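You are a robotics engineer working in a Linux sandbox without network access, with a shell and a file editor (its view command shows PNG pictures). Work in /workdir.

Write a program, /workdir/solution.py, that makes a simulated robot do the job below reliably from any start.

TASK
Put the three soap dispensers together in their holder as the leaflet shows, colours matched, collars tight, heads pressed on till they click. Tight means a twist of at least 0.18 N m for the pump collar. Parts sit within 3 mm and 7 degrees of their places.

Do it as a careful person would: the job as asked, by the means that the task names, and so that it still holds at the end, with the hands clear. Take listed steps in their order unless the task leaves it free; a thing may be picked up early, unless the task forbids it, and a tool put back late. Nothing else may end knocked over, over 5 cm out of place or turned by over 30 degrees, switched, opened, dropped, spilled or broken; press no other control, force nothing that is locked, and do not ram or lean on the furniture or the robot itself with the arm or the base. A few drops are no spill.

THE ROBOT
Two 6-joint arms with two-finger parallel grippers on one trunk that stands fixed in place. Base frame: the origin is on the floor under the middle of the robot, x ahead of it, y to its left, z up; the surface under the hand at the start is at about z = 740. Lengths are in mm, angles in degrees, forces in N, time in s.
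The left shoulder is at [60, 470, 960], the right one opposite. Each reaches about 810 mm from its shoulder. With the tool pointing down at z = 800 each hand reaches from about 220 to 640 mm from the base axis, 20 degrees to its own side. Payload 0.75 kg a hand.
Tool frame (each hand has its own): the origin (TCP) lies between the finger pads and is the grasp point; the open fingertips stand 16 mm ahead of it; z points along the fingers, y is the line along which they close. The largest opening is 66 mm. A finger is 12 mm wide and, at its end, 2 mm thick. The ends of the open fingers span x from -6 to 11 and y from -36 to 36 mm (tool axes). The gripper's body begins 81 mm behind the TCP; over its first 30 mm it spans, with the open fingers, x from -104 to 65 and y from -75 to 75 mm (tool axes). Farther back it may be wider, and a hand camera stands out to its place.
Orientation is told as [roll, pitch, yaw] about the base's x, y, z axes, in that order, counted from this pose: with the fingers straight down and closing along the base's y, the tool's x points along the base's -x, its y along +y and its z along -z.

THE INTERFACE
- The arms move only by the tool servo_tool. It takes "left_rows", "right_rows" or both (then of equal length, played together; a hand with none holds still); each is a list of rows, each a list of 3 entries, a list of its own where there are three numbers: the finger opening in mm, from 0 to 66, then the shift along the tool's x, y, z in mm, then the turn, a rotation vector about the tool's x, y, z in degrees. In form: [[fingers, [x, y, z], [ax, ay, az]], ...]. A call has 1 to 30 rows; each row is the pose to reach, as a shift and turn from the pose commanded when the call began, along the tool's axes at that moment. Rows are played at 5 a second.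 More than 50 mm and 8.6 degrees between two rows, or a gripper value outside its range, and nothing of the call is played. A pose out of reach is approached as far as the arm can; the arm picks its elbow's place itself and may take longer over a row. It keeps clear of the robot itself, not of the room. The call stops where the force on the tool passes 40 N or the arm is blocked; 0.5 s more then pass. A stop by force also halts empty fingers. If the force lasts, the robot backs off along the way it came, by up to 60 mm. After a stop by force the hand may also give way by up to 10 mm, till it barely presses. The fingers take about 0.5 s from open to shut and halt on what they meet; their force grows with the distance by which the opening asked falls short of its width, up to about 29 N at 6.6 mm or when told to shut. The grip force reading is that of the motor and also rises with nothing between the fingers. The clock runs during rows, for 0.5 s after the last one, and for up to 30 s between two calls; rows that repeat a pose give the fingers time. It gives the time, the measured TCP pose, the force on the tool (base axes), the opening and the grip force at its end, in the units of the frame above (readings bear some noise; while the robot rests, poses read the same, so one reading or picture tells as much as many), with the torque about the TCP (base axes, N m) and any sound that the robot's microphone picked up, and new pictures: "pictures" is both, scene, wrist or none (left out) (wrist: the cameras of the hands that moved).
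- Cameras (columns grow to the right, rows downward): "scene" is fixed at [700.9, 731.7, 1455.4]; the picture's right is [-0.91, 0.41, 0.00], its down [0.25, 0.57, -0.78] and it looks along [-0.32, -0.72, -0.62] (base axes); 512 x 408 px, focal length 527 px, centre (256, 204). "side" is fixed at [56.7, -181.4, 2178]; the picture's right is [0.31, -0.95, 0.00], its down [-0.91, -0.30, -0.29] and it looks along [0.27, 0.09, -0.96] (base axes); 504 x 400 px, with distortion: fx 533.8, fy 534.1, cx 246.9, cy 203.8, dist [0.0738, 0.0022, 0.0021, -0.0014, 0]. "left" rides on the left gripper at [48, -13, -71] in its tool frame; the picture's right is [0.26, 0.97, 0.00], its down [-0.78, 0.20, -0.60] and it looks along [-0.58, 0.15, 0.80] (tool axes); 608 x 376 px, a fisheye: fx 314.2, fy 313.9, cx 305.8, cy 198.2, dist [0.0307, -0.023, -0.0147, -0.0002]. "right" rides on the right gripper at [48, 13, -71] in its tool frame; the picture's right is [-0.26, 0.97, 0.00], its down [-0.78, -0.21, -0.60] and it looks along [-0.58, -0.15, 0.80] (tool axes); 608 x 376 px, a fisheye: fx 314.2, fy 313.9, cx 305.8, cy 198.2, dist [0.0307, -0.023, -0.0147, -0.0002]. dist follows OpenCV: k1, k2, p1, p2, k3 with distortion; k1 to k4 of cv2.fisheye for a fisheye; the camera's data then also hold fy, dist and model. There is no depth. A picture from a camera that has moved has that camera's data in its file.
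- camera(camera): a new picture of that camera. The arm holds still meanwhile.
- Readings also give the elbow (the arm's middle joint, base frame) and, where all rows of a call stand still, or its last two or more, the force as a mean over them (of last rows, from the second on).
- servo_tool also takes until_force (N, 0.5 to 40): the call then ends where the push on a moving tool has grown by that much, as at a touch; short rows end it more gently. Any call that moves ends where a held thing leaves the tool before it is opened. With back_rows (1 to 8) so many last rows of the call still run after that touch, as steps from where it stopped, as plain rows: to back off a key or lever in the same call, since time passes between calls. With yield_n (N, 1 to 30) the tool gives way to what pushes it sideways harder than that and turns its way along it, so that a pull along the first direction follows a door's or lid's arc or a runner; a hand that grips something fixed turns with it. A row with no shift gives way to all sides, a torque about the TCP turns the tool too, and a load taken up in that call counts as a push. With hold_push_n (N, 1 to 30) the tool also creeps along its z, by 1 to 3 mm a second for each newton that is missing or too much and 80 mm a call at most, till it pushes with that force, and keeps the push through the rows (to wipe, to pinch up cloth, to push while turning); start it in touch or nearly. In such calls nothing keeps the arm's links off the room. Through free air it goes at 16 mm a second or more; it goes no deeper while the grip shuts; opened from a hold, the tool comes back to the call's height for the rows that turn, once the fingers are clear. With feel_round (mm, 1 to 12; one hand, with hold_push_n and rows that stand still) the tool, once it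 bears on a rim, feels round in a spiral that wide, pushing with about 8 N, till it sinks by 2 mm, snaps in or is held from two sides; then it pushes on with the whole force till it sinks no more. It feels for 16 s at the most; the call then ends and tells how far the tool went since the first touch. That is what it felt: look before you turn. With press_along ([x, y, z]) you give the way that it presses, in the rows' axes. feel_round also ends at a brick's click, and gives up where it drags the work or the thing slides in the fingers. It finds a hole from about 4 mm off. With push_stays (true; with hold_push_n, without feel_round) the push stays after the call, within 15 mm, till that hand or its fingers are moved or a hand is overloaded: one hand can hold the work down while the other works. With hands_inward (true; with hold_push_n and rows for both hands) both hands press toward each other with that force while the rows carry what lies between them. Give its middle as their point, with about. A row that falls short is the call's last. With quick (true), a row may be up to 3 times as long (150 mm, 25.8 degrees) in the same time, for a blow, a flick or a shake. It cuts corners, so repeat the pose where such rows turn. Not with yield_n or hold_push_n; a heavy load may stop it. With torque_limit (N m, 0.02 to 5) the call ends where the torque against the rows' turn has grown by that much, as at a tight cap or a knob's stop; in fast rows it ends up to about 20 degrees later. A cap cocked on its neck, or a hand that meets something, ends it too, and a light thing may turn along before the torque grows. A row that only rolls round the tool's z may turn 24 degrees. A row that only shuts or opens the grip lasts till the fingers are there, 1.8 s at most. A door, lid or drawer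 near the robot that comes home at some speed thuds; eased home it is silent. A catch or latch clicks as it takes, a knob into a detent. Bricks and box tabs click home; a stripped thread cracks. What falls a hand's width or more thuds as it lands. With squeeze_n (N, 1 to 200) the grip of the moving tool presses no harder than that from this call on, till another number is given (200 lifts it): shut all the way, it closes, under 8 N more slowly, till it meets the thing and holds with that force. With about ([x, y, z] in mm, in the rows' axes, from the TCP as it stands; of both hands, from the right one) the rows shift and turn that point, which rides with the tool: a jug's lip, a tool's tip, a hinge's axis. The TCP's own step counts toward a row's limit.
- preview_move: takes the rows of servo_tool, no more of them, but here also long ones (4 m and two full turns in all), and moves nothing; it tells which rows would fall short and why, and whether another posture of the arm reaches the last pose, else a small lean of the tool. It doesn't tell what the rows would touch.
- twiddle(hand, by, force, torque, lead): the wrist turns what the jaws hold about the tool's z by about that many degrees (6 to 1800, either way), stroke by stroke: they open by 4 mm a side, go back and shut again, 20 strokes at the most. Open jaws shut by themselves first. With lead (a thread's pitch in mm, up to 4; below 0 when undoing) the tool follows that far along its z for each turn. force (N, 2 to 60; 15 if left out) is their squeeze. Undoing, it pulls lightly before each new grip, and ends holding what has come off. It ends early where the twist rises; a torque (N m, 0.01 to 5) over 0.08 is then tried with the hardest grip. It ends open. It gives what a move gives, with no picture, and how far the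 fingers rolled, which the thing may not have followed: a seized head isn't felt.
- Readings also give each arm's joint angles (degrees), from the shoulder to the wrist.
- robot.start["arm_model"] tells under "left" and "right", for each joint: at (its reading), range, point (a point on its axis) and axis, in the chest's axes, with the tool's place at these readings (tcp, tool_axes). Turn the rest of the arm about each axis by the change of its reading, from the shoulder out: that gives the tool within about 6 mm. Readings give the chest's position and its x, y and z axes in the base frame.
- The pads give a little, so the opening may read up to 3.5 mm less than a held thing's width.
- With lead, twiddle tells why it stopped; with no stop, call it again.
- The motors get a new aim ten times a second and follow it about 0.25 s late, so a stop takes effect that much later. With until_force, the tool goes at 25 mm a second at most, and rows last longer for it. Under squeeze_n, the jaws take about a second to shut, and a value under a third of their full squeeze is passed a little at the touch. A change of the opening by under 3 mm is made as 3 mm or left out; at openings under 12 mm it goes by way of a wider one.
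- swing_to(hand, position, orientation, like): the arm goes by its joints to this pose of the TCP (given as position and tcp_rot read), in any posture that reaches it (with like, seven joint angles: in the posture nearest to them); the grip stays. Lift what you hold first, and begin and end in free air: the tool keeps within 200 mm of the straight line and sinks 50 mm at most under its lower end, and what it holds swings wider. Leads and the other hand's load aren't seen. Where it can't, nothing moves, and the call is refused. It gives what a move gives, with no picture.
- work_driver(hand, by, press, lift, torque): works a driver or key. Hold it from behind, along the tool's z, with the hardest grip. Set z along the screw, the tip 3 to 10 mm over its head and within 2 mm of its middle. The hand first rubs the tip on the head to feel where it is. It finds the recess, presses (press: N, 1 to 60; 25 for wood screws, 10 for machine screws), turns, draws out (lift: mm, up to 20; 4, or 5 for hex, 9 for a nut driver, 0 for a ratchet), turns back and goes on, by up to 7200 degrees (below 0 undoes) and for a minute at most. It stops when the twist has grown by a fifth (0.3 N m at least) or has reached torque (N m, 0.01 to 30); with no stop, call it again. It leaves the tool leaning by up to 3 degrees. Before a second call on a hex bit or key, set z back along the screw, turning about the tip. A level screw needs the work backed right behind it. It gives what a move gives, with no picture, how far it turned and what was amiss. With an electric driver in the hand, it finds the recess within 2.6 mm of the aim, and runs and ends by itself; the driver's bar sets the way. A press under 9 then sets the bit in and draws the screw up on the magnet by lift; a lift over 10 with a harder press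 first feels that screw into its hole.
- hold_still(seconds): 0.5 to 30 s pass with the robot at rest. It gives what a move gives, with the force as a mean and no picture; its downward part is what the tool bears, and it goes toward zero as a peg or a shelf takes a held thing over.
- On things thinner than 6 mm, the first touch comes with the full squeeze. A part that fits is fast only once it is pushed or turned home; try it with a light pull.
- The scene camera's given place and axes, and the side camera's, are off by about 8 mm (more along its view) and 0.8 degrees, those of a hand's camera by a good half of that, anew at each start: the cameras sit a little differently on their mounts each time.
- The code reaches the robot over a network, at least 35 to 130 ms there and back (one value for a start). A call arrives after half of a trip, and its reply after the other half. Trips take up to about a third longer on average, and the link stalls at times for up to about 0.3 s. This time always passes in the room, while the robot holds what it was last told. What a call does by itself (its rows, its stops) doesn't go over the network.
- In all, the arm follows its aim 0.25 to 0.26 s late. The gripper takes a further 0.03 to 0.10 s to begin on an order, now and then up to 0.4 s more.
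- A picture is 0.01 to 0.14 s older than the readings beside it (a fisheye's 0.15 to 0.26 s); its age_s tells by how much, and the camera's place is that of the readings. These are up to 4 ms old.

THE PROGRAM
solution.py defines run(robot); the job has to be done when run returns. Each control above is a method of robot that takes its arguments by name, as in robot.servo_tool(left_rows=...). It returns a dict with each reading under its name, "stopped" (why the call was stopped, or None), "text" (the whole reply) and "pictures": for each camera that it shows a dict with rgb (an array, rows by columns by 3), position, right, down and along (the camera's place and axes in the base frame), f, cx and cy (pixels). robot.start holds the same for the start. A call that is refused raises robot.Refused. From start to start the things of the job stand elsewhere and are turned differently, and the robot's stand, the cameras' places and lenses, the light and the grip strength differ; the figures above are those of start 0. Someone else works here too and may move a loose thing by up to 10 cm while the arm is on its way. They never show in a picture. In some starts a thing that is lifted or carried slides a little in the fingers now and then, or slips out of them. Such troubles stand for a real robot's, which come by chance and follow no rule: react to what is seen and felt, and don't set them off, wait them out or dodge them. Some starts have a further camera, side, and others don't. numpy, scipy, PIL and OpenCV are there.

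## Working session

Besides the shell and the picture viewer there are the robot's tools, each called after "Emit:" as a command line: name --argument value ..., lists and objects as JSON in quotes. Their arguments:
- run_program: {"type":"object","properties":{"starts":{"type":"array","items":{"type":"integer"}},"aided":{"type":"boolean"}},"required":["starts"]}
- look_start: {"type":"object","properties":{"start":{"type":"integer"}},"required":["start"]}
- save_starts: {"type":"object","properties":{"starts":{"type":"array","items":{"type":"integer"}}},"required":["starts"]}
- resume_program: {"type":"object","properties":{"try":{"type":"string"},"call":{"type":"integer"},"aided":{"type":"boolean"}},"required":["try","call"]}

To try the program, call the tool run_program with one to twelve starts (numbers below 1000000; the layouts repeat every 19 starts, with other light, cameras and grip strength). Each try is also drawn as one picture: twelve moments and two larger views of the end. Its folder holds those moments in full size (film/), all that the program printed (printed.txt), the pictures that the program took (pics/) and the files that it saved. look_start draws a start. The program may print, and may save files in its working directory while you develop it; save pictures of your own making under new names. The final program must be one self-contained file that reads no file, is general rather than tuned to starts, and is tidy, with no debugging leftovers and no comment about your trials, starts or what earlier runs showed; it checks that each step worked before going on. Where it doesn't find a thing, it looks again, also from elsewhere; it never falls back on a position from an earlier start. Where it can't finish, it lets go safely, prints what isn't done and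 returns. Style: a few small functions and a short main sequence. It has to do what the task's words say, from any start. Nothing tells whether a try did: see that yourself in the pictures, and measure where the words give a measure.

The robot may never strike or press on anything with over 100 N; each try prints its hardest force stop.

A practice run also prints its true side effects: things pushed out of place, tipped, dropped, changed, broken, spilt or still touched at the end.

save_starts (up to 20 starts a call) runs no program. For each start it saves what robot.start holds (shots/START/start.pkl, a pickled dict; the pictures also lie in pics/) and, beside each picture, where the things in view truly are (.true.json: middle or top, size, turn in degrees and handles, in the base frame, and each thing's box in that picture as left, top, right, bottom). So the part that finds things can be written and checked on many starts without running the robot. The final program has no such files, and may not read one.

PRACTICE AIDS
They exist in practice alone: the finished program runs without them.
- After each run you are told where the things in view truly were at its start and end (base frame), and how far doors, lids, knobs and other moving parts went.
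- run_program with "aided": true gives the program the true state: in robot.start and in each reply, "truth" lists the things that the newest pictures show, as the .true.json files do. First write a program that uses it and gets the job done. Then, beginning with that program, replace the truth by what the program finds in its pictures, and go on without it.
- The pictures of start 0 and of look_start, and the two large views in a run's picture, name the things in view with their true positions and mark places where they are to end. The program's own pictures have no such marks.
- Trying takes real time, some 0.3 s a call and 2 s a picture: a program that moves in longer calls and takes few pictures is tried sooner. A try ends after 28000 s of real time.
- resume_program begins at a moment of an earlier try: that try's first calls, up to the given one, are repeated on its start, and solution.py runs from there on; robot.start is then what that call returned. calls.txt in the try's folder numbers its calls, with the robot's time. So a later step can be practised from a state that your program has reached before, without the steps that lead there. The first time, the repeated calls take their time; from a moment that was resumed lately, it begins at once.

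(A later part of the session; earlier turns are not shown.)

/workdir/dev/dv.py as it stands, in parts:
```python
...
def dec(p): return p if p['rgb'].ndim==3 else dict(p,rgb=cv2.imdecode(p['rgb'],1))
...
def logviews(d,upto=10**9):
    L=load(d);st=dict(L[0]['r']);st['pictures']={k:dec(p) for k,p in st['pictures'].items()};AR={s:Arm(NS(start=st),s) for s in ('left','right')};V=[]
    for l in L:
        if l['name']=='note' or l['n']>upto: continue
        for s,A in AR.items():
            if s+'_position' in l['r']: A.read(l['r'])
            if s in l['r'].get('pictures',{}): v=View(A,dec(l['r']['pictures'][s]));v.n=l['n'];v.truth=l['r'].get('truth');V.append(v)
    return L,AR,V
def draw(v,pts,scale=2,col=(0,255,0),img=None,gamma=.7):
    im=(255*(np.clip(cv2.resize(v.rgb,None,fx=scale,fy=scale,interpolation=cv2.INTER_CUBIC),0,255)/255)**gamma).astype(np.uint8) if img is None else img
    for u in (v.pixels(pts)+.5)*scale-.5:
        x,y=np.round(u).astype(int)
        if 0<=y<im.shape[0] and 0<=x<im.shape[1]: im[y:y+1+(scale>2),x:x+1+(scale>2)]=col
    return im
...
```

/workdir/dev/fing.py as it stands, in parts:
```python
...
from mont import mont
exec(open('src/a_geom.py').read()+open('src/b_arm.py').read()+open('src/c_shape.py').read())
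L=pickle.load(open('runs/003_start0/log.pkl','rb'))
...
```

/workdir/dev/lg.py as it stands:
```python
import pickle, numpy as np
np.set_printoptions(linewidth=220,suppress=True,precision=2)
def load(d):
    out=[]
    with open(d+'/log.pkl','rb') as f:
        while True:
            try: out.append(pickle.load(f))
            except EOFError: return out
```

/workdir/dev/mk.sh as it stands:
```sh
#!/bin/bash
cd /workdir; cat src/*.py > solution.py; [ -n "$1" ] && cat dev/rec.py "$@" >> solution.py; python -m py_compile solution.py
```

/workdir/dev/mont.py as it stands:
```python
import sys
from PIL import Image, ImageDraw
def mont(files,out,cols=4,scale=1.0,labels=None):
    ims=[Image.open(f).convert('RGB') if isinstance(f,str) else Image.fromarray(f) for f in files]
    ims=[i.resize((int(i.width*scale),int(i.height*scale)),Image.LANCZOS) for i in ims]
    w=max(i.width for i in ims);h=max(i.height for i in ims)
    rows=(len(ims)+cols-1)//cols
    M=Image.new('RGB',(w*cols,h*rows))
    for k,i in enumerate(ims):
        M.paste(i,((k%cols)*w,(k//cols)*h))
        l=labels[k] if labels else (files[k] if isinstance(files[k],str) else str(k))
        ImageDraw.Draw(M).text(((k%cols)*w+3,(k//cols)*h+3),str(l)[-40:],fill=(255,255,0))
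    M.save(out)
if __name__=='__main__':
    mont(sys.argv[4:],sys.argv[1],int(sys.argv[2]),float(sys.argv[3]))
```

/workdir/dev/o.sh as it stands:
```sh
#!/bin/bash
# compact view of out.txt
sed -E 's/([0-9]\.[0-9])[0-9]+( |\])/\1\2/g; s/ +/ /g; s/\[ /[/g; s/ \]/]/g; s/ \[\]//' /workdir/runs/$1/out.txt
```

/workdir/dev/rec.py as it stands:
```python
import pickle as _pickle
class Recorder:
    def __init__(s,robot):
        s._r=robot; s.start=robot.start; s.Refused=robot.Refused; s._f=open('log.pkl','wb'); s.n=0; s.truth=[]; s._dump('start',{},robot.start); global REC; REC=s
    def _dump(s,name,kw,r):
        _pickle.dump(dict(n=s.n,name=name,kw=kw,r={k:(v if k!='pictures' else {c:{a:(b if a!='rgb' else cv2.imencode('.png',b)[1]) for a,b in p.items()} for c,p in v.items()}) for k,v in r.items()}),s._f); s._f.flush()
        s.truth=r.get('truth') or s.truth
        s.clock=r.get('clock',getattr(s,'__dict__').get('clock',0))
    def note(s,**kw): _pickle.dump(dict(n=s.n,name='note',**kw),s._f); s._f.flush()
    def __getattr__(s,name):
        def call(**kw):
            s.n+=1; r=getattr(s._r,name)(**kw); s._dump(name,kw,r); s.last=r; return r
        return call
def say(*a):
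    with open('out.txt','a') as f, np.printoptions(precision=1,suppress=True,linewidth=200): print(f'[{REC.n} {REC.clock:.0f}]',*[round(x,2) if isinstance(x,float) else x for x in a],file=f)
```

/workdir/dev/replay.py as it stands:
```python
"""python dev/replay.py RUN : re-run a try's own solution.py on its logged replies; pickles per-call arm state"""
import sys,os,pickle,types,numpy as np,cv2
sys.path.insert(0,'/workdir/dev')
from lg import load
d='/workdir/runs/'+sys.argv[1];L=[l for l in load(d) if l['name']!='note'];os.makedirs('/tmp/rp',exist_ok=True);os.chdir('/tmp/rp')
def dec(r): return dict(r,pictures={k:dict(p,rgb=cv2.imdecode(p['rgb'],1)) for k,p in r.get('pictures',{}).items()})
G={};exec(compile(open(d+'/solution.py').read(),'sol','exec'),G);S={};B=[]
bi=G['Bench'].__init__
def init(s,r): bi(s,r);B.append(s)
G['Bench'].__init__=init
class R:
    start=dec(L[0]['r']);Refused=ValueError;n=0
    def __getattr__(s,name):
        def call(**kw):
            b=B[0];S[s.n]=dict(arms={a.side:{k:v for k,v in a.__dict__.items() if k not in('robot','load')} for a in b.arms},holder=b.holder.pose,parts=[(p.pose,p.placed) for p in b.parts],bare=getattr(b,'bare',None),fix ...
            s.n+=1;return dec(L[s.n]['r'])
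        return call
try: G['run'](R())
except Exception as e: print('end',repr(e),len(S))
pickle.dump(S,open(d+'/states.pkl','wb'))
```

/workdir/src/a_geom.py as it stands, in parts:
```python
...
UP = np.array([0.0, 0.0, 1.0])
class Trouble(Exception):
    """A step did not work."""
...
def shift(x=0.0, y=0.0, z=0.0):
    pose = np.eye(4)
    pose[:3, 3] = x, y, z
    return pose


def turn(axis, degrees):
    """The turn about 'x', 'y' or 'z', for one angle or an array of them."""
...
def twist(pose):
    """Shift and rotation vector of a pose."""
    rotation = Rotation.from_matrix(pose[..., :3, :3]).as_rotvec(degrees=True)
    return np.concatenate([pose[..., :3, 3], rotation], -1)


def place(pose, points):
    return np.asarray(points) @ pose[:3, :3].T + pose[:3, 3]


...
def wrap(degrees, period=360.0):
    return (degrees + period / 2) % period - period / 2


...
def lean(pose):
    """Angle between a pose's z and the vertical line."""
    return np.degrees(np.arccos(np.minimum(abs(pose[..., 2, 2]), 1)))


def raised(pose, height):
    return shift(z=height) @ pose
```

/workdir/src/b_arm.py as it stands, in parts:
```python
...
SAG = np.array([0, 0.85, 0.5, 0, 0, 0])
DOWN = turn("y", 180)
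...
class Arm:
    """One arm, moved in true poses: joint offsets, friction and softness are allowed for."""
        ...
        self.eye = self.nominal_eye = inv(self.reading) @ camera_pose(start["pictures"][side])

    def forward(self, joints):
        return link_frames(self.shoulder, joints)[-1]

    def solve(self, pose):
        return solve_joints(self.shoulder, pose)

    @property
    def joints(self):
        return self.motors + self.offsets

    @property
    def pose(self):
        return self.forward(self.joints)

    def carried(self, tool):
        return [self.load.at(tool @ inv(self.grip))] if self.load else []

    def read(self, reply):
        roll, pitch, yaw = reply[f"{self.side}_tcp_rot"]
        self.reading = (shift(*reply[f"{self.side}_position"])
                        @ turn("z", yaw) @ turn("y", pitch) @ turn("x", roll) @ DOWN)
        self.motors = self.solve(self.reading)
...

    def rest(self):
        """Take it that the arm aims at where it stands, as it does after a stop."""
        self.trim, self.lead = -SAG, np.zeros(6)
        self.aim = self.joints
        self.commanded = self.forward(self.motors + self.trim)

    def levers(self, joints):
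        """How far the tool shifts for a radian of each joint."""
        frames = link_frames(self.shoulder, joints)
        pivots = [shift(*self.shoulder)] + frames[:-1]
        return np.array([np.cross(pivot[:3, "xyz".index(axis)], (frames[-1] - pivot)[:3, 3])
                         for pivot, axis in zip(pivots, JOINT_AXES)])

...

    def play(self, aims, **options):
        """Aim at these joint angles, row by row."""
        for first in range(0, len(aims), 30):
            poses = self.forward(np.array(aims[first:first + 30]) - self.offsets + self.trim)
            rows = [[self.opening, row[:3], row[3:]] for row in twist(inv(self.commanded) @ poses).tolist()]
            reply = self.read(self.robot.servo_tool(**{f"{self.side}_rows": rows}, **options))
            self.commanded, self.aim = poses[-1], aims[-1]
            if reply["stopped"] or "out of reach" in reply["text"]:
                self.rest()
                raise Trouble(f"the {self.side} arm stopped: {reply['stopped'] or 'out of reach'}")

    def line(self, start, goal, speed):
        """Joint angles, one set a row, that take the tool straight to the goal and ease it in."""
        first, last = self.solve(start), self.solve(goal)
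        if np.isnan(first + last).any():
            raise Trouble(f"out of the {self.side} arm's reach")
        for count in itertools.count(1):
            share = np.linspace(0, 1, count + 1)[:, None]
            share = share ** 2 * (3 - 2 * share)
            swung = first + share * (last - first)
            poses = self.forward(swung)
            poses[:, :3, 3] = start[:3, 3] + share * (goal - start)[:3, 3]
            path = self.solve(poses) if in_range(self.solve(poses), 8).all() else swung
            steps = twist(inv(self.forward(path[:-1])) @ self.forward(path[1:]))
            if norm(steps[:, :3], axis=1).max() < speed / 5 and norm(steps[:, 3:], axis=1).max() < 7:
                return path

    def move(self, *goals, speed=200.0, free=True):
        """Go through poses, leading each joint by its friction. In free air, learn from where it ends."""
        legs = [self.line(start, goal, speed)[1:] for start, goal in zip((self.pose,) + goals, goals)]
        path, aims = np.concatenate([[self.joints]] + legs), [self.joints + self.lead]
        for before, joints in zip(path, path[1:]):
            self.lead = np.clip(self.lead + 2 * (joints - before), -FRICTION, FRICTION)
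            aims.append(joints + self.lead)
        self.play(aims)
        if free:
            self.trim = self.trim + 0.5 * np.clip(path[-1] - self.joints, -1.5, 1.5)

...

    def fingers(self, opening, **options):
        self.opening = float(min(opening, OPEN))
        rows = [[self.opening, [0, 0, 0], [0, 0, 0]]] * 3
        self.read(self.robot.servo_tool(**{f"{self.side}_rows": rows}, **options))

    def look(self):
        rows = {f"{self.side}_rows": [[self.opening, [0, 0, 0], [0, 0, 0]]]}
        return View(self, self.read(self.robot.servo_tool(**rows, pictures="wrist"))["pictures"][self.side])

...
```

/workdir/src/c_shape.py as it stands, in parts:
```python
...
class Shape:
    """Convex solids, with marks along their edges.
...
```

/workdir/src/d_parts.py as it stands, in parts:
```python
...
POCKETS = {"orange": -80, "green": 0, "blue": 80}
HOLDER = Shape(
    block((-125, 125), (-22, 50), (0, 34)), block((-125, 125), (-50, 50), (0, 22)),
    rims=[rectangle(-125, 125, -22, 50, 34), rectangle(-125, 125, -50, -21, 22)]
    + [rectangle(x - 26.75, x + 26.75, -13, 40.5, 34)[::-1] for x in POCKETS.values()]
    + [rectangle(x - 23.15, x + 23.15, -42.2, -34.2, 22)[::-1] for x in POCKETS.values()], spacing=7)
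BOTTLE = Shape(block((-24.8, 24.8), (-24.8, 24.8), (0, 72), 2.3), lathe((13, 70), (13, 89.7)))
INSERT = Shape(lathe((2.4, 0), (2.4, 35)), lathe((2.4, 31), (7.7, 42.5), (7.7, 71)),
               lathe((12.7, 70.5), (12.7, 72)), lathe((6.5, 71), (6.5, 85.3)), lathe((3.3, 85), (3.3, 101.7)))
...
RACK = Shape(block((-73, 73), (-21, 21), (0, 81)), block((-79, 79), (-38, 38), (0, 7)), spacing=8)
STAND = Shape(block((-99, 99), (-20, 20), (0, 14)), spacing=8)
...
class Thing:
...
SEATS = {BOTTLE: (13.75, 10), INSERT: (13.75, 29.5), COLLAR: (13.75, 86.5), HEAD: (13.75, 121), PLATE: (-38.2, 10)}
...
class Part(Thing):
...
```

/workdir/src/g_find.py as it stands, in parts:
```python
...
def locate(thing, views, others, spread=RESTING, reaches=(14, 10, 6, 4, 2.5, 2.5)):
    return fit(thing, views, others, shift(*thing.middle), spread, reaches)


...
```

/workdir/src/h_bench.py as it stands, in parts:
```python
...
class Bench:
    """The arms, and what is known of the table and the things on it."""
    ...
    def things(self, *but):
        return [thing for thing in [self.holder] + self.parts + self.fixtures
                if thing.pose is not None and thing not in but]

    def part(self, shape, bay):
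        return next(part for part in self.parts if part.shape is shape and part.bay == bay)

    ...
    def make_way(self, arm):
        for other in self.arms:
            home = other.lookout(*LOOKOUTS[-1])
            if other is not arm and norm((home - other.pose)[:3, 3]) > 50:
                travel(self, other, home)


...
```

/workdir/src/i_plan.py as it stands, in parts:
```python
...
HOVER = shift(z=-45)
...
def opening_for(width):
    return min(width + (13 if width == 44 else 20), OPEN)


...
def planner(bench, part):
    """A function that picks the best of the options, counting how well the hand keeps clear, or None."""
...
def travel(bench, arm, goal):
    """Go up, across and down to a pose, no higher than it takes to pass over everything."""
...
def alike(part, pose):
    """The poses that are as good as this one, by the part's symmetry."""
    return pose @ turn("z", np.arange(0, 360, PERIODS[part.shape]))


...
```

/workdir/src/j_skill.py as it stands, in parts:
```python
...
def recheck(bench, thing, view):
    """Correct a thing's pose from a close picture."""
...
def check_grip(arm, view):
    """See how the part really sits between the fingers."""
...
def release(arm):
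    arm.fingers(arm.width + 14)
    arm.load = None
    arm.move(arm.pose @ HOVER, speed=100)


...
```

```bash
cd /workdir && cat > dev/x_fine.py <<'E'


def run(robot):
    robot=Recorder(robot);arm=Arm(robot,'right')
    T=shift(330,-80,860)@turn('z',40)@DOWN
    arm.move(raised(T,60));arm.move(T,speed=60)
    def go(tag,d,n=1):
        q=arm.motors;p=arm.pose[:3,3];arm.play([arm.aim+np.array(d)]*n);say(tag,(100*(arm.motors-q)).round().astype(int),arm.pose[:3,3]-p)
    for k in range(4): go('still',np.zeros(6))
    for k in range(8): go('j2+',[0,.2,0,0,0,0])
    for k in range(8): go('j3-',[0,0,-.2,0,0,0])
    for k in range(8): go('j5-',[0,0,0,0,-.15,0])
    for k in range(2): go('still',np.zeros(6))
    def cart(tag,d,n=1): go(tag,arm.solve(shift(*d)@arm.forward(arm.aim))-arm.aim,n)
    for k in range(10): cart('z',[0,0,-1.5])
    for k in range(6): cart('z4',[0,0,-1.5],4)
E
dev/mk.sh dev/x_fine.py
```

```text
(no output)
```

Emit:
run_program --starts '[7]' --aided true

```text
start 7: the program ran to its end; ended at 44 s after 48 calls; force stops 0; side effects: none; picture: runs/009_start7/film.png
truly, at the start (base frame, mm): cream holder middle [347.0, -103.0, 757.0], turned -79.0 degrees; orange bottle middle [411.0, 340.0, 785.0], turned 54.0 degrees; pump insert middle [478.0, -346.0, 803.0], turned 96.0 degrees; orange name plate middle [426.0, 117.0, 761.0], turned -112.0 degrees; green bottle middle [543.0, -38.0, 785.0], turned -13.0 degrees; pump insert middle [482.0, -390.0, 803.0], turned 96.0 degrees; green name plate middle [475.0, 240.0, 761.0], turned -112.0 degrees; blue bottle middle [571.0, 129.0, 785.0], turned 34.0 degrees; pump insert middle [487.0, -435.0, 803.0], turned 96.0 degrees; blue name plate middle [450.0, 179.0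, 761.0], turned -112.0 degrees; pump collar middle [506.0, -246.0, 748.0], turned -44.0 degrees; orange pump head middle [431.0, -525.0, 749.0], turned 91.0 degrees; pump collar middle [277.0, -464.0, 748.0], turned 99.0 degrees; green pump head middle [396.0, -301.0, 749.0], turned -31.0 degrees; pump collar middle [518.0, -124.0, 748.0], turned 109.0 degrees; blue pump head middle [593.0, -229.0, 749.0], turned -22.0 degrees
truly, at the end (base frame, mm): cream holder middle [347.0, -103.0, 757.0], turned -79.0 degrees; orange bottle middle [411.0, 340.0, 785.0], turned 54.0 degrees; pump insert middle [478.0, -346.0, 803.0], turned 96.0 degrees; orange name plate middle [426.0, 117.0, 761.0], turned -112.0 degrees; green bottle middle [543.0, -38.0, 785.0], turned -13.0 degrees; pump insert middle [482.0, -390.0, 803.0], turned 96.0 degrees; green name plate middle [475.0, 240.0, 761.0], turned -112.0 degrees; blue bottle middle [571.0, 129.0, 785.0], turned 34.0 degrees; pump insert middle [487.0, -435.0, 803.0], turned 96.0 degrees; blue name plate middle [450.0, 179.0, 761.0], turned -112.0 degrees; pump collar middle [506.0, -246.0, 748.0], turned -44.0 degrees; orange pump head middle [431.0, -525.0, 749.0], turned 91.0 degrees; pump collar middle [277.0, -464.0, 748.0], turned 99.0 degrees; green pump head middle [396.0, -301.0, 749.0], turned -31.0 degrees; pump collar middle [518.0, -124.0, 748.0], turned 109.0 degrees; blue pump head middle [593.0, -229.0, 749.0], turned -22.0 degrees
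```

```bash
cd /workdir && dev/o.sh 009_start7
```

```text
[3 6] still [0 4 14 5 -40 -3] [0.2 0.5 -1.]
[4 6] still [2 -2 14 0 -12 2] [-0.3 -0.2 -0.5]
[5 7] still [0 0 0 0 0 0] [0. 0. 0.]
[6 8] still [0 0 0 0 0 0] [0. 0. 0.]
[7 9] j2+ [23 3 8 -8 2 -3] [-1.7 0.5 -0.6]
[8 10] j2+ [5 -2 34 -11 -29 10] [-0.6 -0.7 -1.4]
[9 10] j2+ [-6 11 2 22 23 -26] [-0.8 -0.8 -1.]
[10 11] j2+ [1 38 -13 -13 9 7] [0.1 -0.4 -2.5]
[11 12] j2+ [2 37 11 10 22 7] [-1.6 -1.5 -3.5]
[12 13] j2+ [1 4 -1 0 -3 1] [0. 0.1 -0.3]
[13 14] j2+ [0 10 1 0 -11 -10] [0.1 0.1 -0.9]
[14 14] j2+ [4 45 -3 -12 33 -1] [-1. -1.6 -3.5]
[15 15] j3- [4 10 -9 -3 -10 5] [0.2 0.7 -0.4]
[16 16] j3- [-1 11 -32 -8 -8 13] [1.4 1.4 0.5]
[17 17] j3- [6 -6 -23 -3 18 7] [0.1 0.9 1.5]
[18 18] j3- [1 18 -47 0 29 1] [0.7 1.2 0.7]
[19 18] j3- [-2 -4 4 22 -6 -1] [-0.4 0.3 0.1]
[20 19] j3- [0 0 -4 -7 -57 -6] [1.4 1.7 0.1]
[21 20] j3- [-1 1 -26 -3 15 0] [0.7 0.7 1.1]
[22 21] j3- [3 1 -38 -3 28 4] [0.6 1.1 1.7]
[23 21] j5- [-1 -2 7 -12 -44 -6] [1. 0.7 -0.2]
[24 22] j5- [0 1 -6 19 -10 2] [-0.1 0.9 0.2]
[25 23] j5- [0 0 0 0 0 0] [0. 0. 0.]
[26 24] j5- [0 4 -19 0 14 0] [0.3 0.4 0.5]
[27 24] j5- [-1 -3 7 -12 -43 4] [1. 0.7 -0.1]
[28 25] j5- [0 0 0 0 0 0] [0. 0. 0.]
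[29 26] j5- [0 -1 0 5 -21 -2] [0.3 0.7 0.1]
[30 27] j5- [1 3 -1 8 -14 8] [-0. 0.6 -0.2]
[31 28] still [0 0 0 0 0 0] [0. 0. 0.]
[32 28] still [0 0 0 0 0 0] [0. 0. 0.]
[33 29] z [1 0 -1 -3 -9 2] [0.2 0.3 0.]
[34 30] z [-3 -4 7 8 -15 -6] [0.1 0.2 -0.]
[35 31] z [-1 10 -6 -9 -32 -7] [1. 0.9 -0.5]
[36 32] z [1 3 -5 3 -30 -21] [0.6 1.1 0.]
[37 32] z [2 11 15 -3 -35 4] [-0. 0.2 -1.6]
[38 33] z [0 19 10 3 -20 -2] [-0.2 -0.2 -2.1]
[39 34] z [-4 32 13 6 -26 -6] [-0.2 -0.5 -3.3]
[40 35] z [1 6 -3 -3 -12 2] [0.3 0.4 -0.3]
[41 35] z [2 20 5 3 -15 1] [-0.3 0. -1.9]
[42 36] z [-1 8 -1 -3 -16 0] [0.4 0.3 -0.6]
[43 38] z4 [3 12 16 -3 -38 5] [-0.1 0.2 -1.8]
[44 39] z4 [-5 6 12 0 -19 -5] [0.2 -0.4 -1.1]
[45 40] z4 [-1 31 -3 6 -9 -4] [-0.2 -0.1 -2.5]
[46 42] z4 [4 4 13 -6 -36 7] [0.1 0.4 -0.9]
[47 43] z4 [1 8 12 0 -20 1] [-0.2 -0.1 -1.2]
[48 44] z4 [0 18 9 0 -27 0] [-0. -0. -1.9]
```

```bash
cd /workdir && cat > /tmp/a.py <<'E'
exec(open('/workdir/dev/dv.py').read())
S=pickle.load(open('runs/008_start7/states.pkl','rb'))
for n in range(349,360):
    a=S[n]['arms']['left'];print(n,a['reading'][:3,3],(a['commanded']-a['reading'])[:3,3],a['force'],a['width'])
L,AR,V=logviews('runs/008_start7')
for v in V:
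    if v.n in (349,376,399): print(v.n,[(t['name'],t['centre'],t['yaw'],t['tilt']) for t in v.truth if 'plate' in t['name']])
def setv(v):
    v.arm.offsets=S[v.n]['arms'][v.arm.side]['offsets'];v.arm.eye=S[v.n]['arms'][v.arm.side]['eye']
ims=[]
for v in V:
    if v.n in (349,376,399,383):
        setv(v);ims.append(draw(v,place(inv(v.pose)@S[v.n]['fix'][1][0],STAND.points),1))
mont(ims,'v/a.png',2)
E
python /tmp/a.py
```

```text
349 [451.  104.9 825. ] [-0.84 -1.29  8.08] [ 0.9 -0.4  1.9] 57.0
350 [430.9 115.  779.3] [ 3.42 -5.65 19.27] [ 9.2 -7.9 -2.3] 57.0
351 [432.6 113.1 780.5] [ 3.83 -6.28 21.58] [ 8.3 -6.4 -3.6] 57.0
352 [430.2 114.8 780.2] [ 4.   -6.15 20.6 ] [-0.3  1.3 -2.8] 57.0
353 [432.7 111.9 784.4] [ 4.64 -5.33 18.  ] [-4.   3.  -0.5] 57.0
354 [430.5 114.2 779.5] [ 4.74 -3.37 19.85] [ 9.8 -7.  -3.5] 57.0
355 [429.5 114.6 779.7] [ 8.17 -4.38 22.01] [-1.5 -0.1 -2.2] 57.0
356 [433.3 111.4 786.1] [ 8.03 -1.72 16.54] [-5.2  4.3 -0.9] 57.0
357 [434.1 110.3 785.8] [ 7.23 -0.62 16.84] [ 3.4 -3.4 -0.1] 42.9
358 [434.1 110.1 810.7] [ 7.64 -3.   24.48] [ 0.   0.  -3.8] 42.9
359 [320.4  75.9 968.6] [-0.57  0.55 15.56] [ 4.3 -7.8  0.6] 42.9
349 [('orange name plate', [426.0, 117.0, 761.0], -112.0, 0), ('green name plate', [475.0, 240.0, 761.0], -112.0, 0), ('blue name plate', [450.0, 179.0, 761.0], -112.0, 0)]
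376 [('orange name plate', [244.0, 61.0, 743.0], 86.0, 90), ('green name plate', [473.0, 235.0, 761.0], -111.0, 0), ('blue name plate', [449.0, 174.0, 761.0], -111.0, 0)]
399 [('orange name plate', [244.0, 61.0, 743.0], 86.0, 90), ('green name plate', [114.0, -7.0, 143.0], 124.0, 90), ('blue name plate', [450.0, 173.0, 761.0], -112.0, 0)]
```

View /workdir/v/a.png

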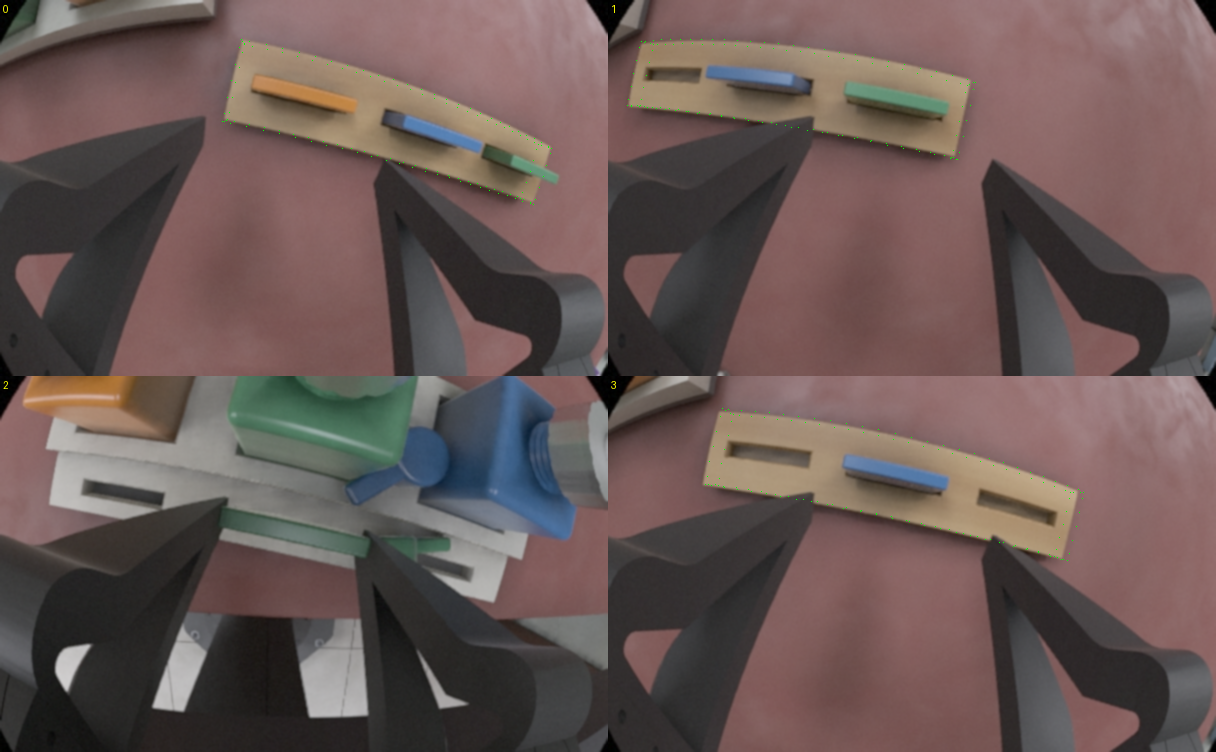

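```bash
cd /workdir
python - <<'E'
import re
s=open('src/b_arm.py').read()
a=s.index('    def rest(self):');b=s.index('    def levers(')
s=s[:a]+'''    def rest(self):
        """Take it that the arm aims at where it stands, as it does after a stop."""
        self.motor_aim, self.lead = self.motors, np.zeros(6)

'''+s[b:]
s=s.replace('''    @property
    def pose(self):
        return self.forward(self.joints)
''','''    @property
    def aim(self):
        return self.motor_aim + self.offsets

    @property
    def pose(self):
        return self.forward(self.joints)
''')
a=s.index('    def play(self');b=s.index('    def line(')
s=s[:a]+'''    def play(self, aims, **options):
        """Aim at these joint angles, row by row."""
        for first in range(0, len(aims), 30):
            motors = np.array([self.aim, *aims[first:first + 30]]) - self.offsets
            poses = self.forward(motors - SAG)
            rows = [[self.opening, row[:3], row[3:]] for row in twist(inv(poses[0]) @ poses[1:]).tolist()]
            reply = self.read(self.robot.servo_tool(**{f"{self.side}_rows": rows}, **options))
            self.motor_aim = motors[-1]
            if reply["stopped"] or "out of reach" in reply["text"]:
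                self.rest()
                raise Trouble(f"the {self.side} arm stopped: {reply['stopped'] or 'out of reach'}")

'''+s[b:]
a=s.index('        self.play(aims)\n        if free');b=s.index('    def fingers(')
s=s[:a]+'''        self.play(aims + 2 * aims[-1:])
        if free:
            self.motor_aim = self.motor_aim + 0.5 * np.clip(self.joints - path[-1], -1.5, 1.5)

    def shifted(self, step):
        """The present aim, shifted by a step."""
        return self.solve(shift(*step) @ self.forward(self.aim))

    def glide(self, goal, way=-UP, steer=0.7):
        """Creep to the goal, steering onto the line that leads there. Tells whether nothing held the tool up."""
        lag = 0.0
        for _ in range(50):
            error = (goal - self.pose)[:3, 3]
            ahead = error @ way
            aside = error - ahead * way
            if ahead < 0.7 or lag > 5:
                break
            pace = np.clip(ahead / 3, 1.3, 4) if steer * norm(aside) < 0.3 + ahead / 8 else 0.3
            self.play([self.shifted(pace * way + steer * aside)] * 2)
            lag = max(0, lag + pace - ahead + (goal - self.pose)[:3, 3] @ way)
            say("    g", ahead, aside, lag, self.force)
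        return ahead < 0.7

'''+s[b:]
open('src/b_arm.py','w').write(s)
E
cat >> dev/rec.py <<'E'
def snap(b):
    _pickle.dump({REC.n:dict(arms={a.side:{k:v for k,v in a.__dict__.items() if k not in('robot','load')} for a in b.arms},holder=b.holder.pose,parts=[(p.pose,p.placed) for p in b.parts],bare=b.bare,fix=[(f.pose,f.shape.points) for f in b.fixtures])},open(f'snap{REC.n}.pkl','wb'))
def restore(robot,file,n):
    S=_pickle.load(open('/workdir/runs/'+file,'rb'))[n];b=Bench.__new__(Bench);b.arms=[]
    for side,d in S['arms'].items():
        a=Arm.__new__(Arm);a.__dict__.update(d);a.robot,a.load=robot,None;b.arms.append(a)
        if 'trim' in d: a.motor_aim=a.solve(d['commanded'])+SAG
    b.holder=Thing(HOLDER,S['holder'],'white','holder');b.parts=[Part(s,y) for s in SEATS for y in POCKETS];b.views=[];b.bare=S['bare']
    for p,(pose,pl) in zip(b.parts,S['parts']): p.pose,p.placed=pose,pl
    b.fixtures=[Thing([RACK,STAND][k] if k<2 else Shape(pts,spacing=25),pose) for k,(pose,pts) in enumerate(S['fix'])]
    REC.n=n
    return b
def tell(bench,part):
    T=[t for t in REC.truth if part.name.split(' (')[0] in t['name']];H=[t for t in REC.truth if 'holder' in t['name']]
    if T and H:
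        t=min(T,key=lambda t:norm(t['centre']-part.middle));h=shift(*H[0]['centre'][:2],740)@turn('z',H[0]['yaw'])
        say('TRUE',t['name'],place(inv(h),t['centre']),t['foot_top_z'],wrap(t['yaw']-H[0]['yaw']),t['tilt'])
E
cat > dev/x_col.py <<'E'


def grasp(bench, thing, arm, grip, width):
    bench.make_way(arm)
    arm.opening = opening_for(width)
    travel(bench, arm, thing.pose @ grip @ HOVER)
    recheck(bench, thing, arm.look())
    T=thing.pose @ grip
    arm.move(T @ HOVER, T@shift(z=-15), speed=80)
    arm.glide(T,T[:3,2])
    arm.fingers(0)
    say("grasp", thing.name, arm.side, lean(grip), twist(inv(thing.pose @ grip) @ arm.pose), arm.width)
    arm.load, arm.grip = thing, grip

def wiggle(arm,r):
    a=np.arange(24)*45.;rad=r*np.minimum(np.arange(1,25)/16,1)
    arm.play([arm.shifted(k*turn('z',x)[:3,0]) for k,x in zip(rad,a)]+[arm.aim]*2)

def run(robot):
    robot=Recorder(robot);bench=restore(robot,'008_start7/states.pkl',254)
    for p in bench.parts[6:9]:
        arm,grip,width,goal=planner(bench,p)(p.pose,alike(p,bench.holder.pose@p.seat))
        grasp(bench,p,arm,grip,width)
        arm.move(raised(arm.pose,15),speed=80)
        travel(bench,arm,raised(goal@grip,60)@shift(-15,15))
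        v=arm.look();check_grip(arm,v);b=bench.part(BOTTLE,p.bay);recheck(bench,b,v)
        i=bench.part(INSERT,p.bay);q,s=locate(i,[v],bench.things(i));say('insert',(q-b.pose)[:3,3],s)
        goal[:2,3]=b.pose[:2,3];T=goal@arm.grip
        arm.move(raised(T,55),raised(T,38),speed=60)
        ok=arm.glide(raised(T,17));say('rim',(arm.pose-T)[:3,3])
        ok=arm.glide(raised(T,8),steer=0);say('down',ok,(arm.pose-T)[:3,3],arm.force)
        for r in (3,5):
            if (arm.pose-T)[2,3]>12.5: wiggle(arm,r);say('wig',(arm.pose-T)[:3,3],arm.force)
        p.pose=arm.pose@inv(arm.grip);arm.play([arm.joints])
        release(arm);arm.look();tell(bench,p);p.pose=raised(goal,10.5);p.placed=True;snap(bench)
    p=bench.parts[7];arm=bench.arms[0]
    T=shift(*p.pose[:3,3])@shift(z=9.5)@DOWN@shift(0,0,-10);q=arm.solve(T);q[5]=-160;T=arm.forward(q);arm.opening=50
    travel(bench,arm,T@HOVER);arm.move(T@shift(z=-15),speed=60);arm.glide(T)
    for stroke in range(5):
        arm.fingers(0,squeeze_n=12)
        for k in range(5):
            a=arm.aim;b=arm.shifted([0,0,-.8]);b[5]+=60
            arm.play(np.linspace(a,b,7)[1:])
            say('turn',stroke,arm.joints[5],arm.aim[5]-arm.joints[5],(arm.pose-T)[:3,3],arm.force,int(100*arm.torque[2]),arm.width,arm.sounds)
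            if abs(arm.torque[2])>.2: break
        arm.look();tell(bench,p)
        if abs(arm.torque[2])>.2: break
        arm.fingers(44);a=arm.aim;b=a.copy();b[5]=-160;arm.play(np.linspace(a,b,20)[1:])
E
dev/mk.sh dev/x_col.py
```

```text
(no output)
```

Emit:
resume_program --try "008_start7" --call 254 --aided true

```text
start 7: the program crashed; ended at 466 s after 48 calls; force stops 0; side effects: ds collar0 is still touched; picture: runs/010_start7/film.png
truly, at the start (base frame, mm): cream holder middle [347.0, -103.0, 757.0], turned -79.0 degrees; orange bottle middle [411.0, 340.0, 785.0], turned 54.0 degrees; pump insert middle [478.0, -346.0, 803.0], turned 96.0 degrees; orange name plate middle [426.0, 117.0, 761.0], turned -112.0 degrees; green bottle middle [543.0, -38.0, 785.0], turned -13.0 degrees; pump insert middle [482.0, -390.0, 803.0], turned 96.0 degrees; green name plate middle [475.0, 240.0, 761.0], turned -112.0 degrees; blue bottle middle [571.0, 129.0, 785.0], turned 34.0 degrees; pump insert middle [487.0, -435.0, 803.0], turned 96.0 degrees; blue name plate middle [450.0, 179.0, 761.0], turned -112.0 degrees; pump collar middle [506.0, -246.0, 748.0], turned -44.0 degrees; orange pump head middle [431.0, -525.0, 749.0], turned 91.0 degrees; pump collar middle [277.0, -464.0, 748.0], turned 99.0 degrees; green pump head middle [396.0, -301.0, 749.0], turned -31.0 degrees; pump collar middle [518.0, -124.0, 748.0], turned 109.0 degrees; blue pump head middle [593.0, -229.0, 749.0], turned -22.0 degrees
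truly, at the end (base frame, mm): cream holder middle [309.0, -35.0, 757.0], turned -99.0 degrees; orange bottle middle [336.0, 42.0, 795.0], turned -9.0 degrees; pump insert middle [336.0, 42.0, 821.0], turned 162.0 degrees; orange name plate middle [426.0, 117.0, 761.0], turned -112.0 degrees; green bottle middle [322.0, -36.0, 795.0], turned 171.0 degrees; pump insert middle [322.0, -36.0, 821.0], turned 146.0 degrees; green name plate middle [475.0, 240.0, 761.0], turned -112.0 degrees; blue bottle middle [310.0, -115.0, 795.0], turned -9.0 degrees; pump insert middle [311.0, -115.0, 821.0], turned 148.0 degrees; blue name plate middle [450.0, 179.0, 761.0], turned -112.0 degrees; pump collar middle [317.0, -13.0, 900.0], turned -10.0 degrees; orange pump head middle [431.0, -525.0, 749.0], turned 91.0 degrees; pump collar middle [277.0, -464.0, 748.0], turned 99.0 degrees; green pump head middle [396.0, -301.0, 749.0], turned -31.0 degrees; pump collar middle [336.0, 42.0, 846.0], turned 144.0 degrees; blue pump head middle [593.0, -229.0, 749.0], turned -22.0 degrees
Traceback (most recent call last):
  File "solution.py", line 1118, in run
    v=arm.look();check_grip(arm,v);b=bench.part(BOTTLE,p.bay);recheck(bench,b,v)
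                 ~~~~~~~~~~^^^^^^^
  File "solution.py", line 981, in check_grip
    raise Trouble(f"the {part.name} is not seen in the fingers")
<run_path>.Trouble: the collar (green) is not seen in the fingers
```

```bash
cd /workdir && d=$(ls runs | tail -1); echo $d; dev/o.sh $d | awk 'NR<45 || !/ g /'
```

```text
010_start7
[256 405] recheck collar (orange) [-0.6 -0.2 0.1 0. -0. 1.] 1.0
[258 408] g 15.5 [0.6 0.9 0.2] 0 [-8.1 -5.8 2.4]
[259 409] g 10.2 [0.9 0.8 0.2] 0 [-8.7 -6.3 2.]
[260 410] g 6.5 [0.1 -0.2 -0.] 0.1 [-6.2 -5.1 1.7]
[261 411] g 4.5 [-0. -0.1 -0.] 0 [-7.8 -4.9 1.8]
[262 412] g 2.6 [0.4 -0.1 0.1] 1.3 [-7.2 -4.7 1.8]
[263 413] g 2.6 [0.4 -0.1 0.1] 0 [-6.3 -4.5 2.2]
[264 414] grasp collar (orange) right 10.0 [-2.5 1.1 0.1 -0.3 -0.3 0.1] 32.6
[267 421] grip [1.4 0.1 -0.1 0.4 -0.5 -0.5] 0.78
[267 421] recheck bottle (orange) [-1.4 -0.1 -0.4 -0. 0. 1.8] 0.69
[267 421] insert [0.2 0.5 20.2] 0.95
[269 424] g 17.8 [-1.6 2.3 0.] 3.1 [0.8 1.2 1.3]
[270 425] g 16.9 [-2.4 1.2 0.] 3.7 [1.9 1. 2.1]
[271 426] g 13.5 [-2.5 0.8 0.] 4.2 [0.9 1.6 1.4]
[272 427] g 10.0 [-1.1 -0.5 0.] 3.4 [0.5 0.8 2.6]
[273 428] g 5.9 [-0.7 0.5 0.] 2.9 [-0.1 -1.3 1.4]
[274 429] g 3.4 [0.3 0.2 0.] 3.0 [0.1 2.3 1.8]
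[275 430] g 2.2 [0.1 0. 0.] 3.9 [1.5 2.4 1.6]
[276 431] g 1.8 [0.1 0. 0.] 3.6 [1.6 1.8 2.5]
[276 431] rim [-0.7 -0.3 17.2]
[277 432] g 9.2 [0.7 0.3 0.] 0.6 [1. -0.3 0.6]
[278 433] g 6.8 [0.9 0. 0.] 0.5 [1.1 2.4 1.7]
[279 434] g 4.4 [0.7 0.4 0.] 0.7 [0.3 -0.4 3.2]
[280 435] g 3.1 [0.7 0.6 0.] 2.0 [0.7 0.4 5.4]
[281 436] g 3.1 [0.4 0.1 0.] 3.1 [-1.6 -1.7 5.4]
[282 436] g 2.9 [0.4 0.1 0.] 4.4 [1.4 2.7 9.7]
[283 438] g 2.9 [0.1 -0.3 0.] 5.7 [-5.4 -11. 8.4]
[283 438] down False [-0.1 0.4 10.9] [-5.4 -11. 8.4]
[287 442] TRUE pump collar [-80.3 14.6 106.] [837.0, 854.0] -117.0 0
[289 448] recheck collar (green) [-0.9 0.2 -0.1 -0. 0. 0.1] 1.0
[291 451] g 17.0 [-1.6 -1.1 -0.] 0.2 [0.9 0.5 1.4]
[292 452] g 13.2 [-0.5 -0.4 -0.] 0 [-0.5 0.4 2.2]
[293 453] g 8.6 [0.2 -0.3 -0.] 0 [1.2 0.1 3.4]
[294 454] g 5.1 [-0.5 -0.4 -0.] 0.5 [1.1 1.9 1.4]
[295 455] g 3.9 [0.7 0.1 -0.] 1.6 [1.5 1.3 3.]
[296 456] g 3.7 [0.4 0. -0.] 0.3 [-0.3 0.6 1.4]
[297 457] g 1.1 [1.1 0.5 0.] 0.6 [0.4 0.6 2.2]
[298 458] g 1.1 [1.1 0.5 0.] 0 [-6.8 -3.2 1.4]
[299 459] grasp collar (green) right 0.0 [3.7 0.2 2.7 -0.2 0.5 0.2] 32.6
[302 466] grip [0.9 1. -7.5 0.6 -10.6 -0.1] 0.35
```

```bash
cd /workdir && cat >> dev/dv.py <<'E'
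def pics(d,ns,out='/workdir/v/a.png',cols=2,box=None,scale=1):
    L=load('/workdir/runs/'+d);ims=[];lab=[]
    for l in L:
        if l['name']!='note' and l['n'] in ns:
            for c,p in l['r']['pictures'].items():
                im=(255*(dec(p)['rgb']/255)**.75).astype(np.uint8);ims.append(im[box[1]:box[3],box[0]:box[2]] if box else im);lab.append(l['n'])
    mont(ims,out,cols,scale,lab)
def calls(d,ns):
    for l in load('/workdir/runs/'+d):
        if l['name']!='note' and l['n'] in ns:
            s='left' if 'left_rows' in l['kw'] else 'right';r=l['r'];row=l['kw'][s+'_rows'][-1]
            print(l['n'],r['clock'],round(row[0]),np.round(row[1],1),np.round(row[2],1),r[s+'_position'],r[s+'_joint angles'],r[s+'_wrist_force'],r[s+'_gripper_width'],r['stopped'] or '')
E
cat > /tmp/a.py <<'E'
exec(open('/workdir/dev/dv.py').read())
calls('010_start7',[261,262,263,264,295,296,297,298,299]);pics('010_start7',[267,302])
E
python /tmp/a.py
```

```text
261 410.8 54 [ 0.  -0.1  1.5] [ 0. -0.  0.] [519.1, -126.1, 762.5] [37.0, 52.5, 0.0, 64.3, -0.5, 54.1, 7.0] [-7.8, -4.9, 1.8] 53.8 
262 411.8 54 [-0.2 -0.2  1.3] [ 0. -0.  0.] [519.1, -126.1, 762.5] [37.0, 52.5, 0.0, 64.3, -0.5, 54.1, 7.0] [-7.2, -4.7, 1.8] 53.8 
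263 412.7 54 [-0.2 -0.2  1.3] [ 0. -0.  0.] [520.1, -125.5, 759.9] [37.0, 53.0, 0.0, 63.8, -0.5, 54.1, 6.8] [-6.3, -4.5, 2.2] 53.8 
264 414.2 0 [0 0 0] [0 0 0] [521.4, -123.7, 760.3] [37.0, 53.0, 0.0, 63.8, -0.3, 53.4, 6.7] [-1.7, -1.1, 2.2] 32.6 
295 454.7 54 [-0.5 -0.2  1.3] [ 0. -0.  0.] [507.8, -245.8, 763.1] [26.3, 44.5, 0.0, 79.9, 0.7, 55.6, -3.8] [1.5, 1.3, 3.0] 53.8 
296 455.7 54 [-0.2 -0.1  1.3] [ 0. -0.  0.] [507.1, -246.3, 760.5] [26.3, 44.8, 0.0, 79.9, 0.7, 55.5, -3.8] [-0.3, 0.6, 1.4] 53.8 
297 456.6 54 [-0.8 -0.1  0.3] [-0. -0. -0.] [507.1, -246.3, 760.5] [26.3, 44.8, 0.0, 79.9, 0.7, 55.5, -3.8] [0.4, 0.6, 2.2] 53.8 
298 457.6 54 [-0.8 -0.1  0.3] [-0. -0. -0.] [504.9, -247.1, 756.8] [26.4, 45.2, 0.0, 79.9, 0.8, 55.7, -3.8] [-6.8, -3.2, 1.4] 53.8 
299 459.0 0 [0 0 0] [0 0 0] [504.9, -247.5, 756.7] [26.3, 45.3, 0.0, 79.7, 0.6, 56.0, -3.8] [-7.3, -2.7, 1.7] 32.6 
```

View /workdir/v/a.png

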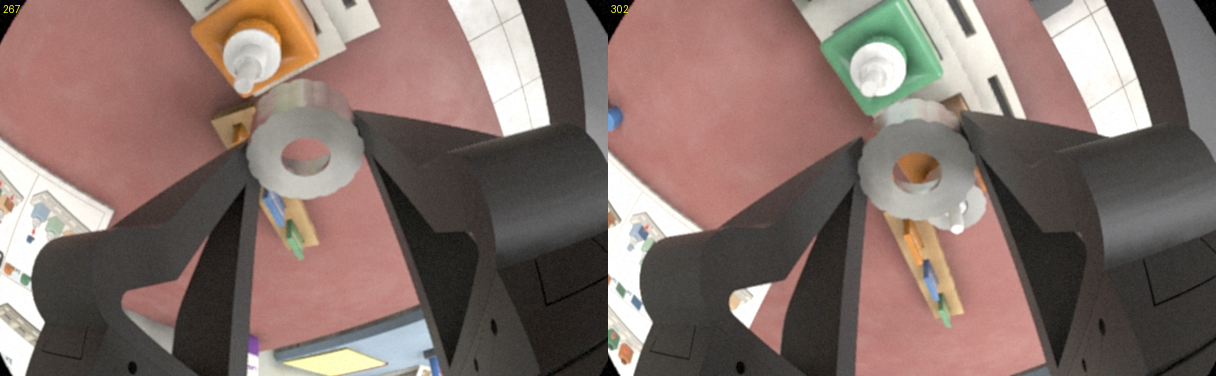

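```bash
cd /workdir && cat > dev/x_fine.py <<'E'


def run(robot):
    robot=Recorder(robot);arm=Arm(robot,'right');rng=np.random.default_rng(0)
    for T in (shift(330,-20,880)@turn('z',40)@DOWN,shift(330,-200,880)@turn('z',40)@DOWN):
      arm.move(raised(T,60));arm.move(T,speed=60)
      for name,hs,ss in (('plain',[5,10,10,8,6,4,2,0,0],[0]*9),('side',[5,10,10,10,10,8,6,4,2,0,0],[0,.5,1,1,.5,0,0,0,0,0,0]),('fast',[5,10,12,12,12,12,8,4,0,0],[0,.5,1,1,.5,0,0,0,0,0])):
        E=[]
        for k in range(10):
            c=-.7*E[-1]*[1,1,0] if k>=5 else np.zeros(3)
            arm.play([arm.shifted(c+h*UP)+s*np.array([1,0,-.5,0,0,0]) for h,s in zip(hs,ss)]);E.append((arm.pose-T)[:3,3])
        say(name,*np.array(E).T)
E
dev/mk.sh dev/x_fine.py
```

```text
(no output)
```

Emit:
run_program --starts '[7]' --aided true

```text
start 7: the program ran to its end; ended at 165 s after 64 calls; force stops 0; side effects: none; picture: runs/011_start7/film.png
truly, at the start (base frame, mm): cream holder middle [347.0, -103.0, 757.0], turned -79.0 degrees; orange bottle middle [411.0, 340.0, 785.0], turned 54.0 degrees; pump insert middle [478.0, -346.0, 803.0], turned 96.0 degrees; orange name plate middle [426.0, 117.0, 761.0], turned -112.0 degrees; green bottle middle [543.0, -38.0, 785.0], turned -13.0 degrees; pump insert middle [482.0, -390.0, 803.0], turned 96.0 degrees; green name plate middle [475.0, 240.0, 761.0], turned -112.0 degrees; blue bottle middle [571.0, 129.0, 785.0], turned 34.0 degrees; pump insert middle [487.0, -435.0, 803.0], turned 96.0 degrees; blue name plate middle [450.0, 179.0, 761.0], turned -112.0 degrees; pump collar middle [506.0, -246.0, 748.0], turned -44.0 degrees; orange pump head middle [431.0, -525.0, 749.0], turned 91.0 degrees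; pump collar middle [277.0, -464.0, 748.0], turned 99.0 degrees; green pump head middle [396.0, -301.0, 749.0], turned -31.0 degrees; pump collar middle [518.0, -124.0, 748.0], turned 109.0 degrees; blue pump head middle [593.0, -229.0, 749.0], turned -22.0 degrees
truly, at the end (base frame, mm): cream holder middle [347.0, -103.0, 757.0], turned -79.0 degrees; orange bottle middle [411.0, 340.0, 785.0], turned 54.0 degrees; pump insert middle [478.0, -346.0, 803.0], turned 96.0 degrees; orange name plate middle [426.0, 117.0, 761.0], turned -112.0 degrees; green bottle middle [543.0, -38.0, 785.0], turned -13.0 degrees; pump insert middle [482.0, -390.0, 803.0], turned 96.0 degrees; green name plate middle [475.0, 240.0, 761.0], turned -112.0 degrees; blue bottle middle [571.0, 129.0, 785.0], turned 34.0 degrees; pump insert middle [487.0, -435.0, 803.0], turned 96.0 degrees; blue name plate middle [450.0, 179.0, 761.0], turned -112.0 degrees; pump collar middle [506.0, -246.0, 748.0], turned -44.0 degrees; orange pump head middle [431.0, -525.0, 749.0], turned 91.0 degrees; pump collar middle [277.0, -464.0, 748.0], turned 99.0 degrees; green pump head middle [396.0, -301.0, 749.0], turned -31.0 degrees; pump collar middle [518.0, -124.0, 748.0], turned 109.0 degrees; blue pump head middle [593.0, -229.0, 749.0], turned -22.0 degrees
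```

```bash
cd /workdir && d=$(ls runs | tail -1); echo $d; dev/o.sh $d
```

```text
011_start7
[12 29] plain [-0.5 -0.7 -0.2 -0.3 0.2 -0.8 -1.6 -0.3 -0.2 -0.5] [-0.7 -1.5 -0.1 -0.2 0.4 -0.1 -0.8 1.2 1.3 1.] [-3.6 -5.3 -2.7 -2.5 -2.1 -3.9 -3.7 -1.4 -1.3 -2.]
[22 57] side [-2.1 -3. -2.5 -2.7 -3.6 -0.7 0.3 -0.8 0.4 -0.5] [1.9 1. 2.4 2.2 0.4 1.9 0.3 -0.4 -0.1 0.4] [-2.7 -3.4 -3. -1.9 -5.1 -2.4 -1.6 -4.3 -3.3 -2.8]
[32 83] fast [0.9 -0.9 -2.3 -1. -0.8 0.6 0.7 0.4 -1. 0.9] [0.2 0.6 -1.2 -0.4 0.7 -0.1 1.1 0.4 -2.5 1.4] [-3.7 -2.5 -5.4 -5.1 -2.3 -2.3 -1.8 -2.6 -8. -2.6]
[44 112] plain [-0.5 -0.6 -0.5 -0.8 -0.5 -0.8 -0.4 0.2 0.1 -0.1] [-0.1 -0.3 -0.1 -0.4 -0.2 -0.4 -0.1 0. -0.2 -0.4] [1.5 1.5 0.7 0.7 1.2 1. 1.1 1.5 1. 1.]
[54 140] side [0.4 0.4 -0.4 0.5 -0.6 0.9 0.1 0.1 -0.4 0.] [0.4 0.3 1.2 1.8 1. -0.1 1.3 -0.3 0.3 -0.4] [1.5 0.9 1.5 2.4 -0.2 2.3 1.5 1.8 2.3 2.7]
[64 165] fast [-0.1 1.3 0.3 -1. 0.4 0.6 -0.8 0.8 -0.9 0.1] [-0.7 -0.2 0.6 0.4 0.9 -0.6 -1.1 0.3 -0.1 1.] [2.4 2.6 2.6 3.2 4. 3.5 3.5 3.4 2.2 2.4]
```

```bash
cd /workdir && python - <<'E'
s=open('src/b_arm.py').read()
s=s.replace("            pace = np.clip(ahead / 3, 1.3, 4) if steer * norm(aside) < 0.3 + ahead / 8 else 0.3\n","            pace = np.clip(ahead / 4, 1.5, 3)\n")
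open('src/b_arm.py','w').write(s)
s=open('dev/x_col.py').read()
s=s.replace("    arm.load, arm.grip = thing, grip\n","    arm.load, arm.grip = thing, grip@shift(*twist(inv(T)@arm.pose)[:3]*[1,0,1])\n")
open('dev/x_col.py','w').write(s)
E
dev/mk.sh dev/x_col.py
```

```text
(no output)
```

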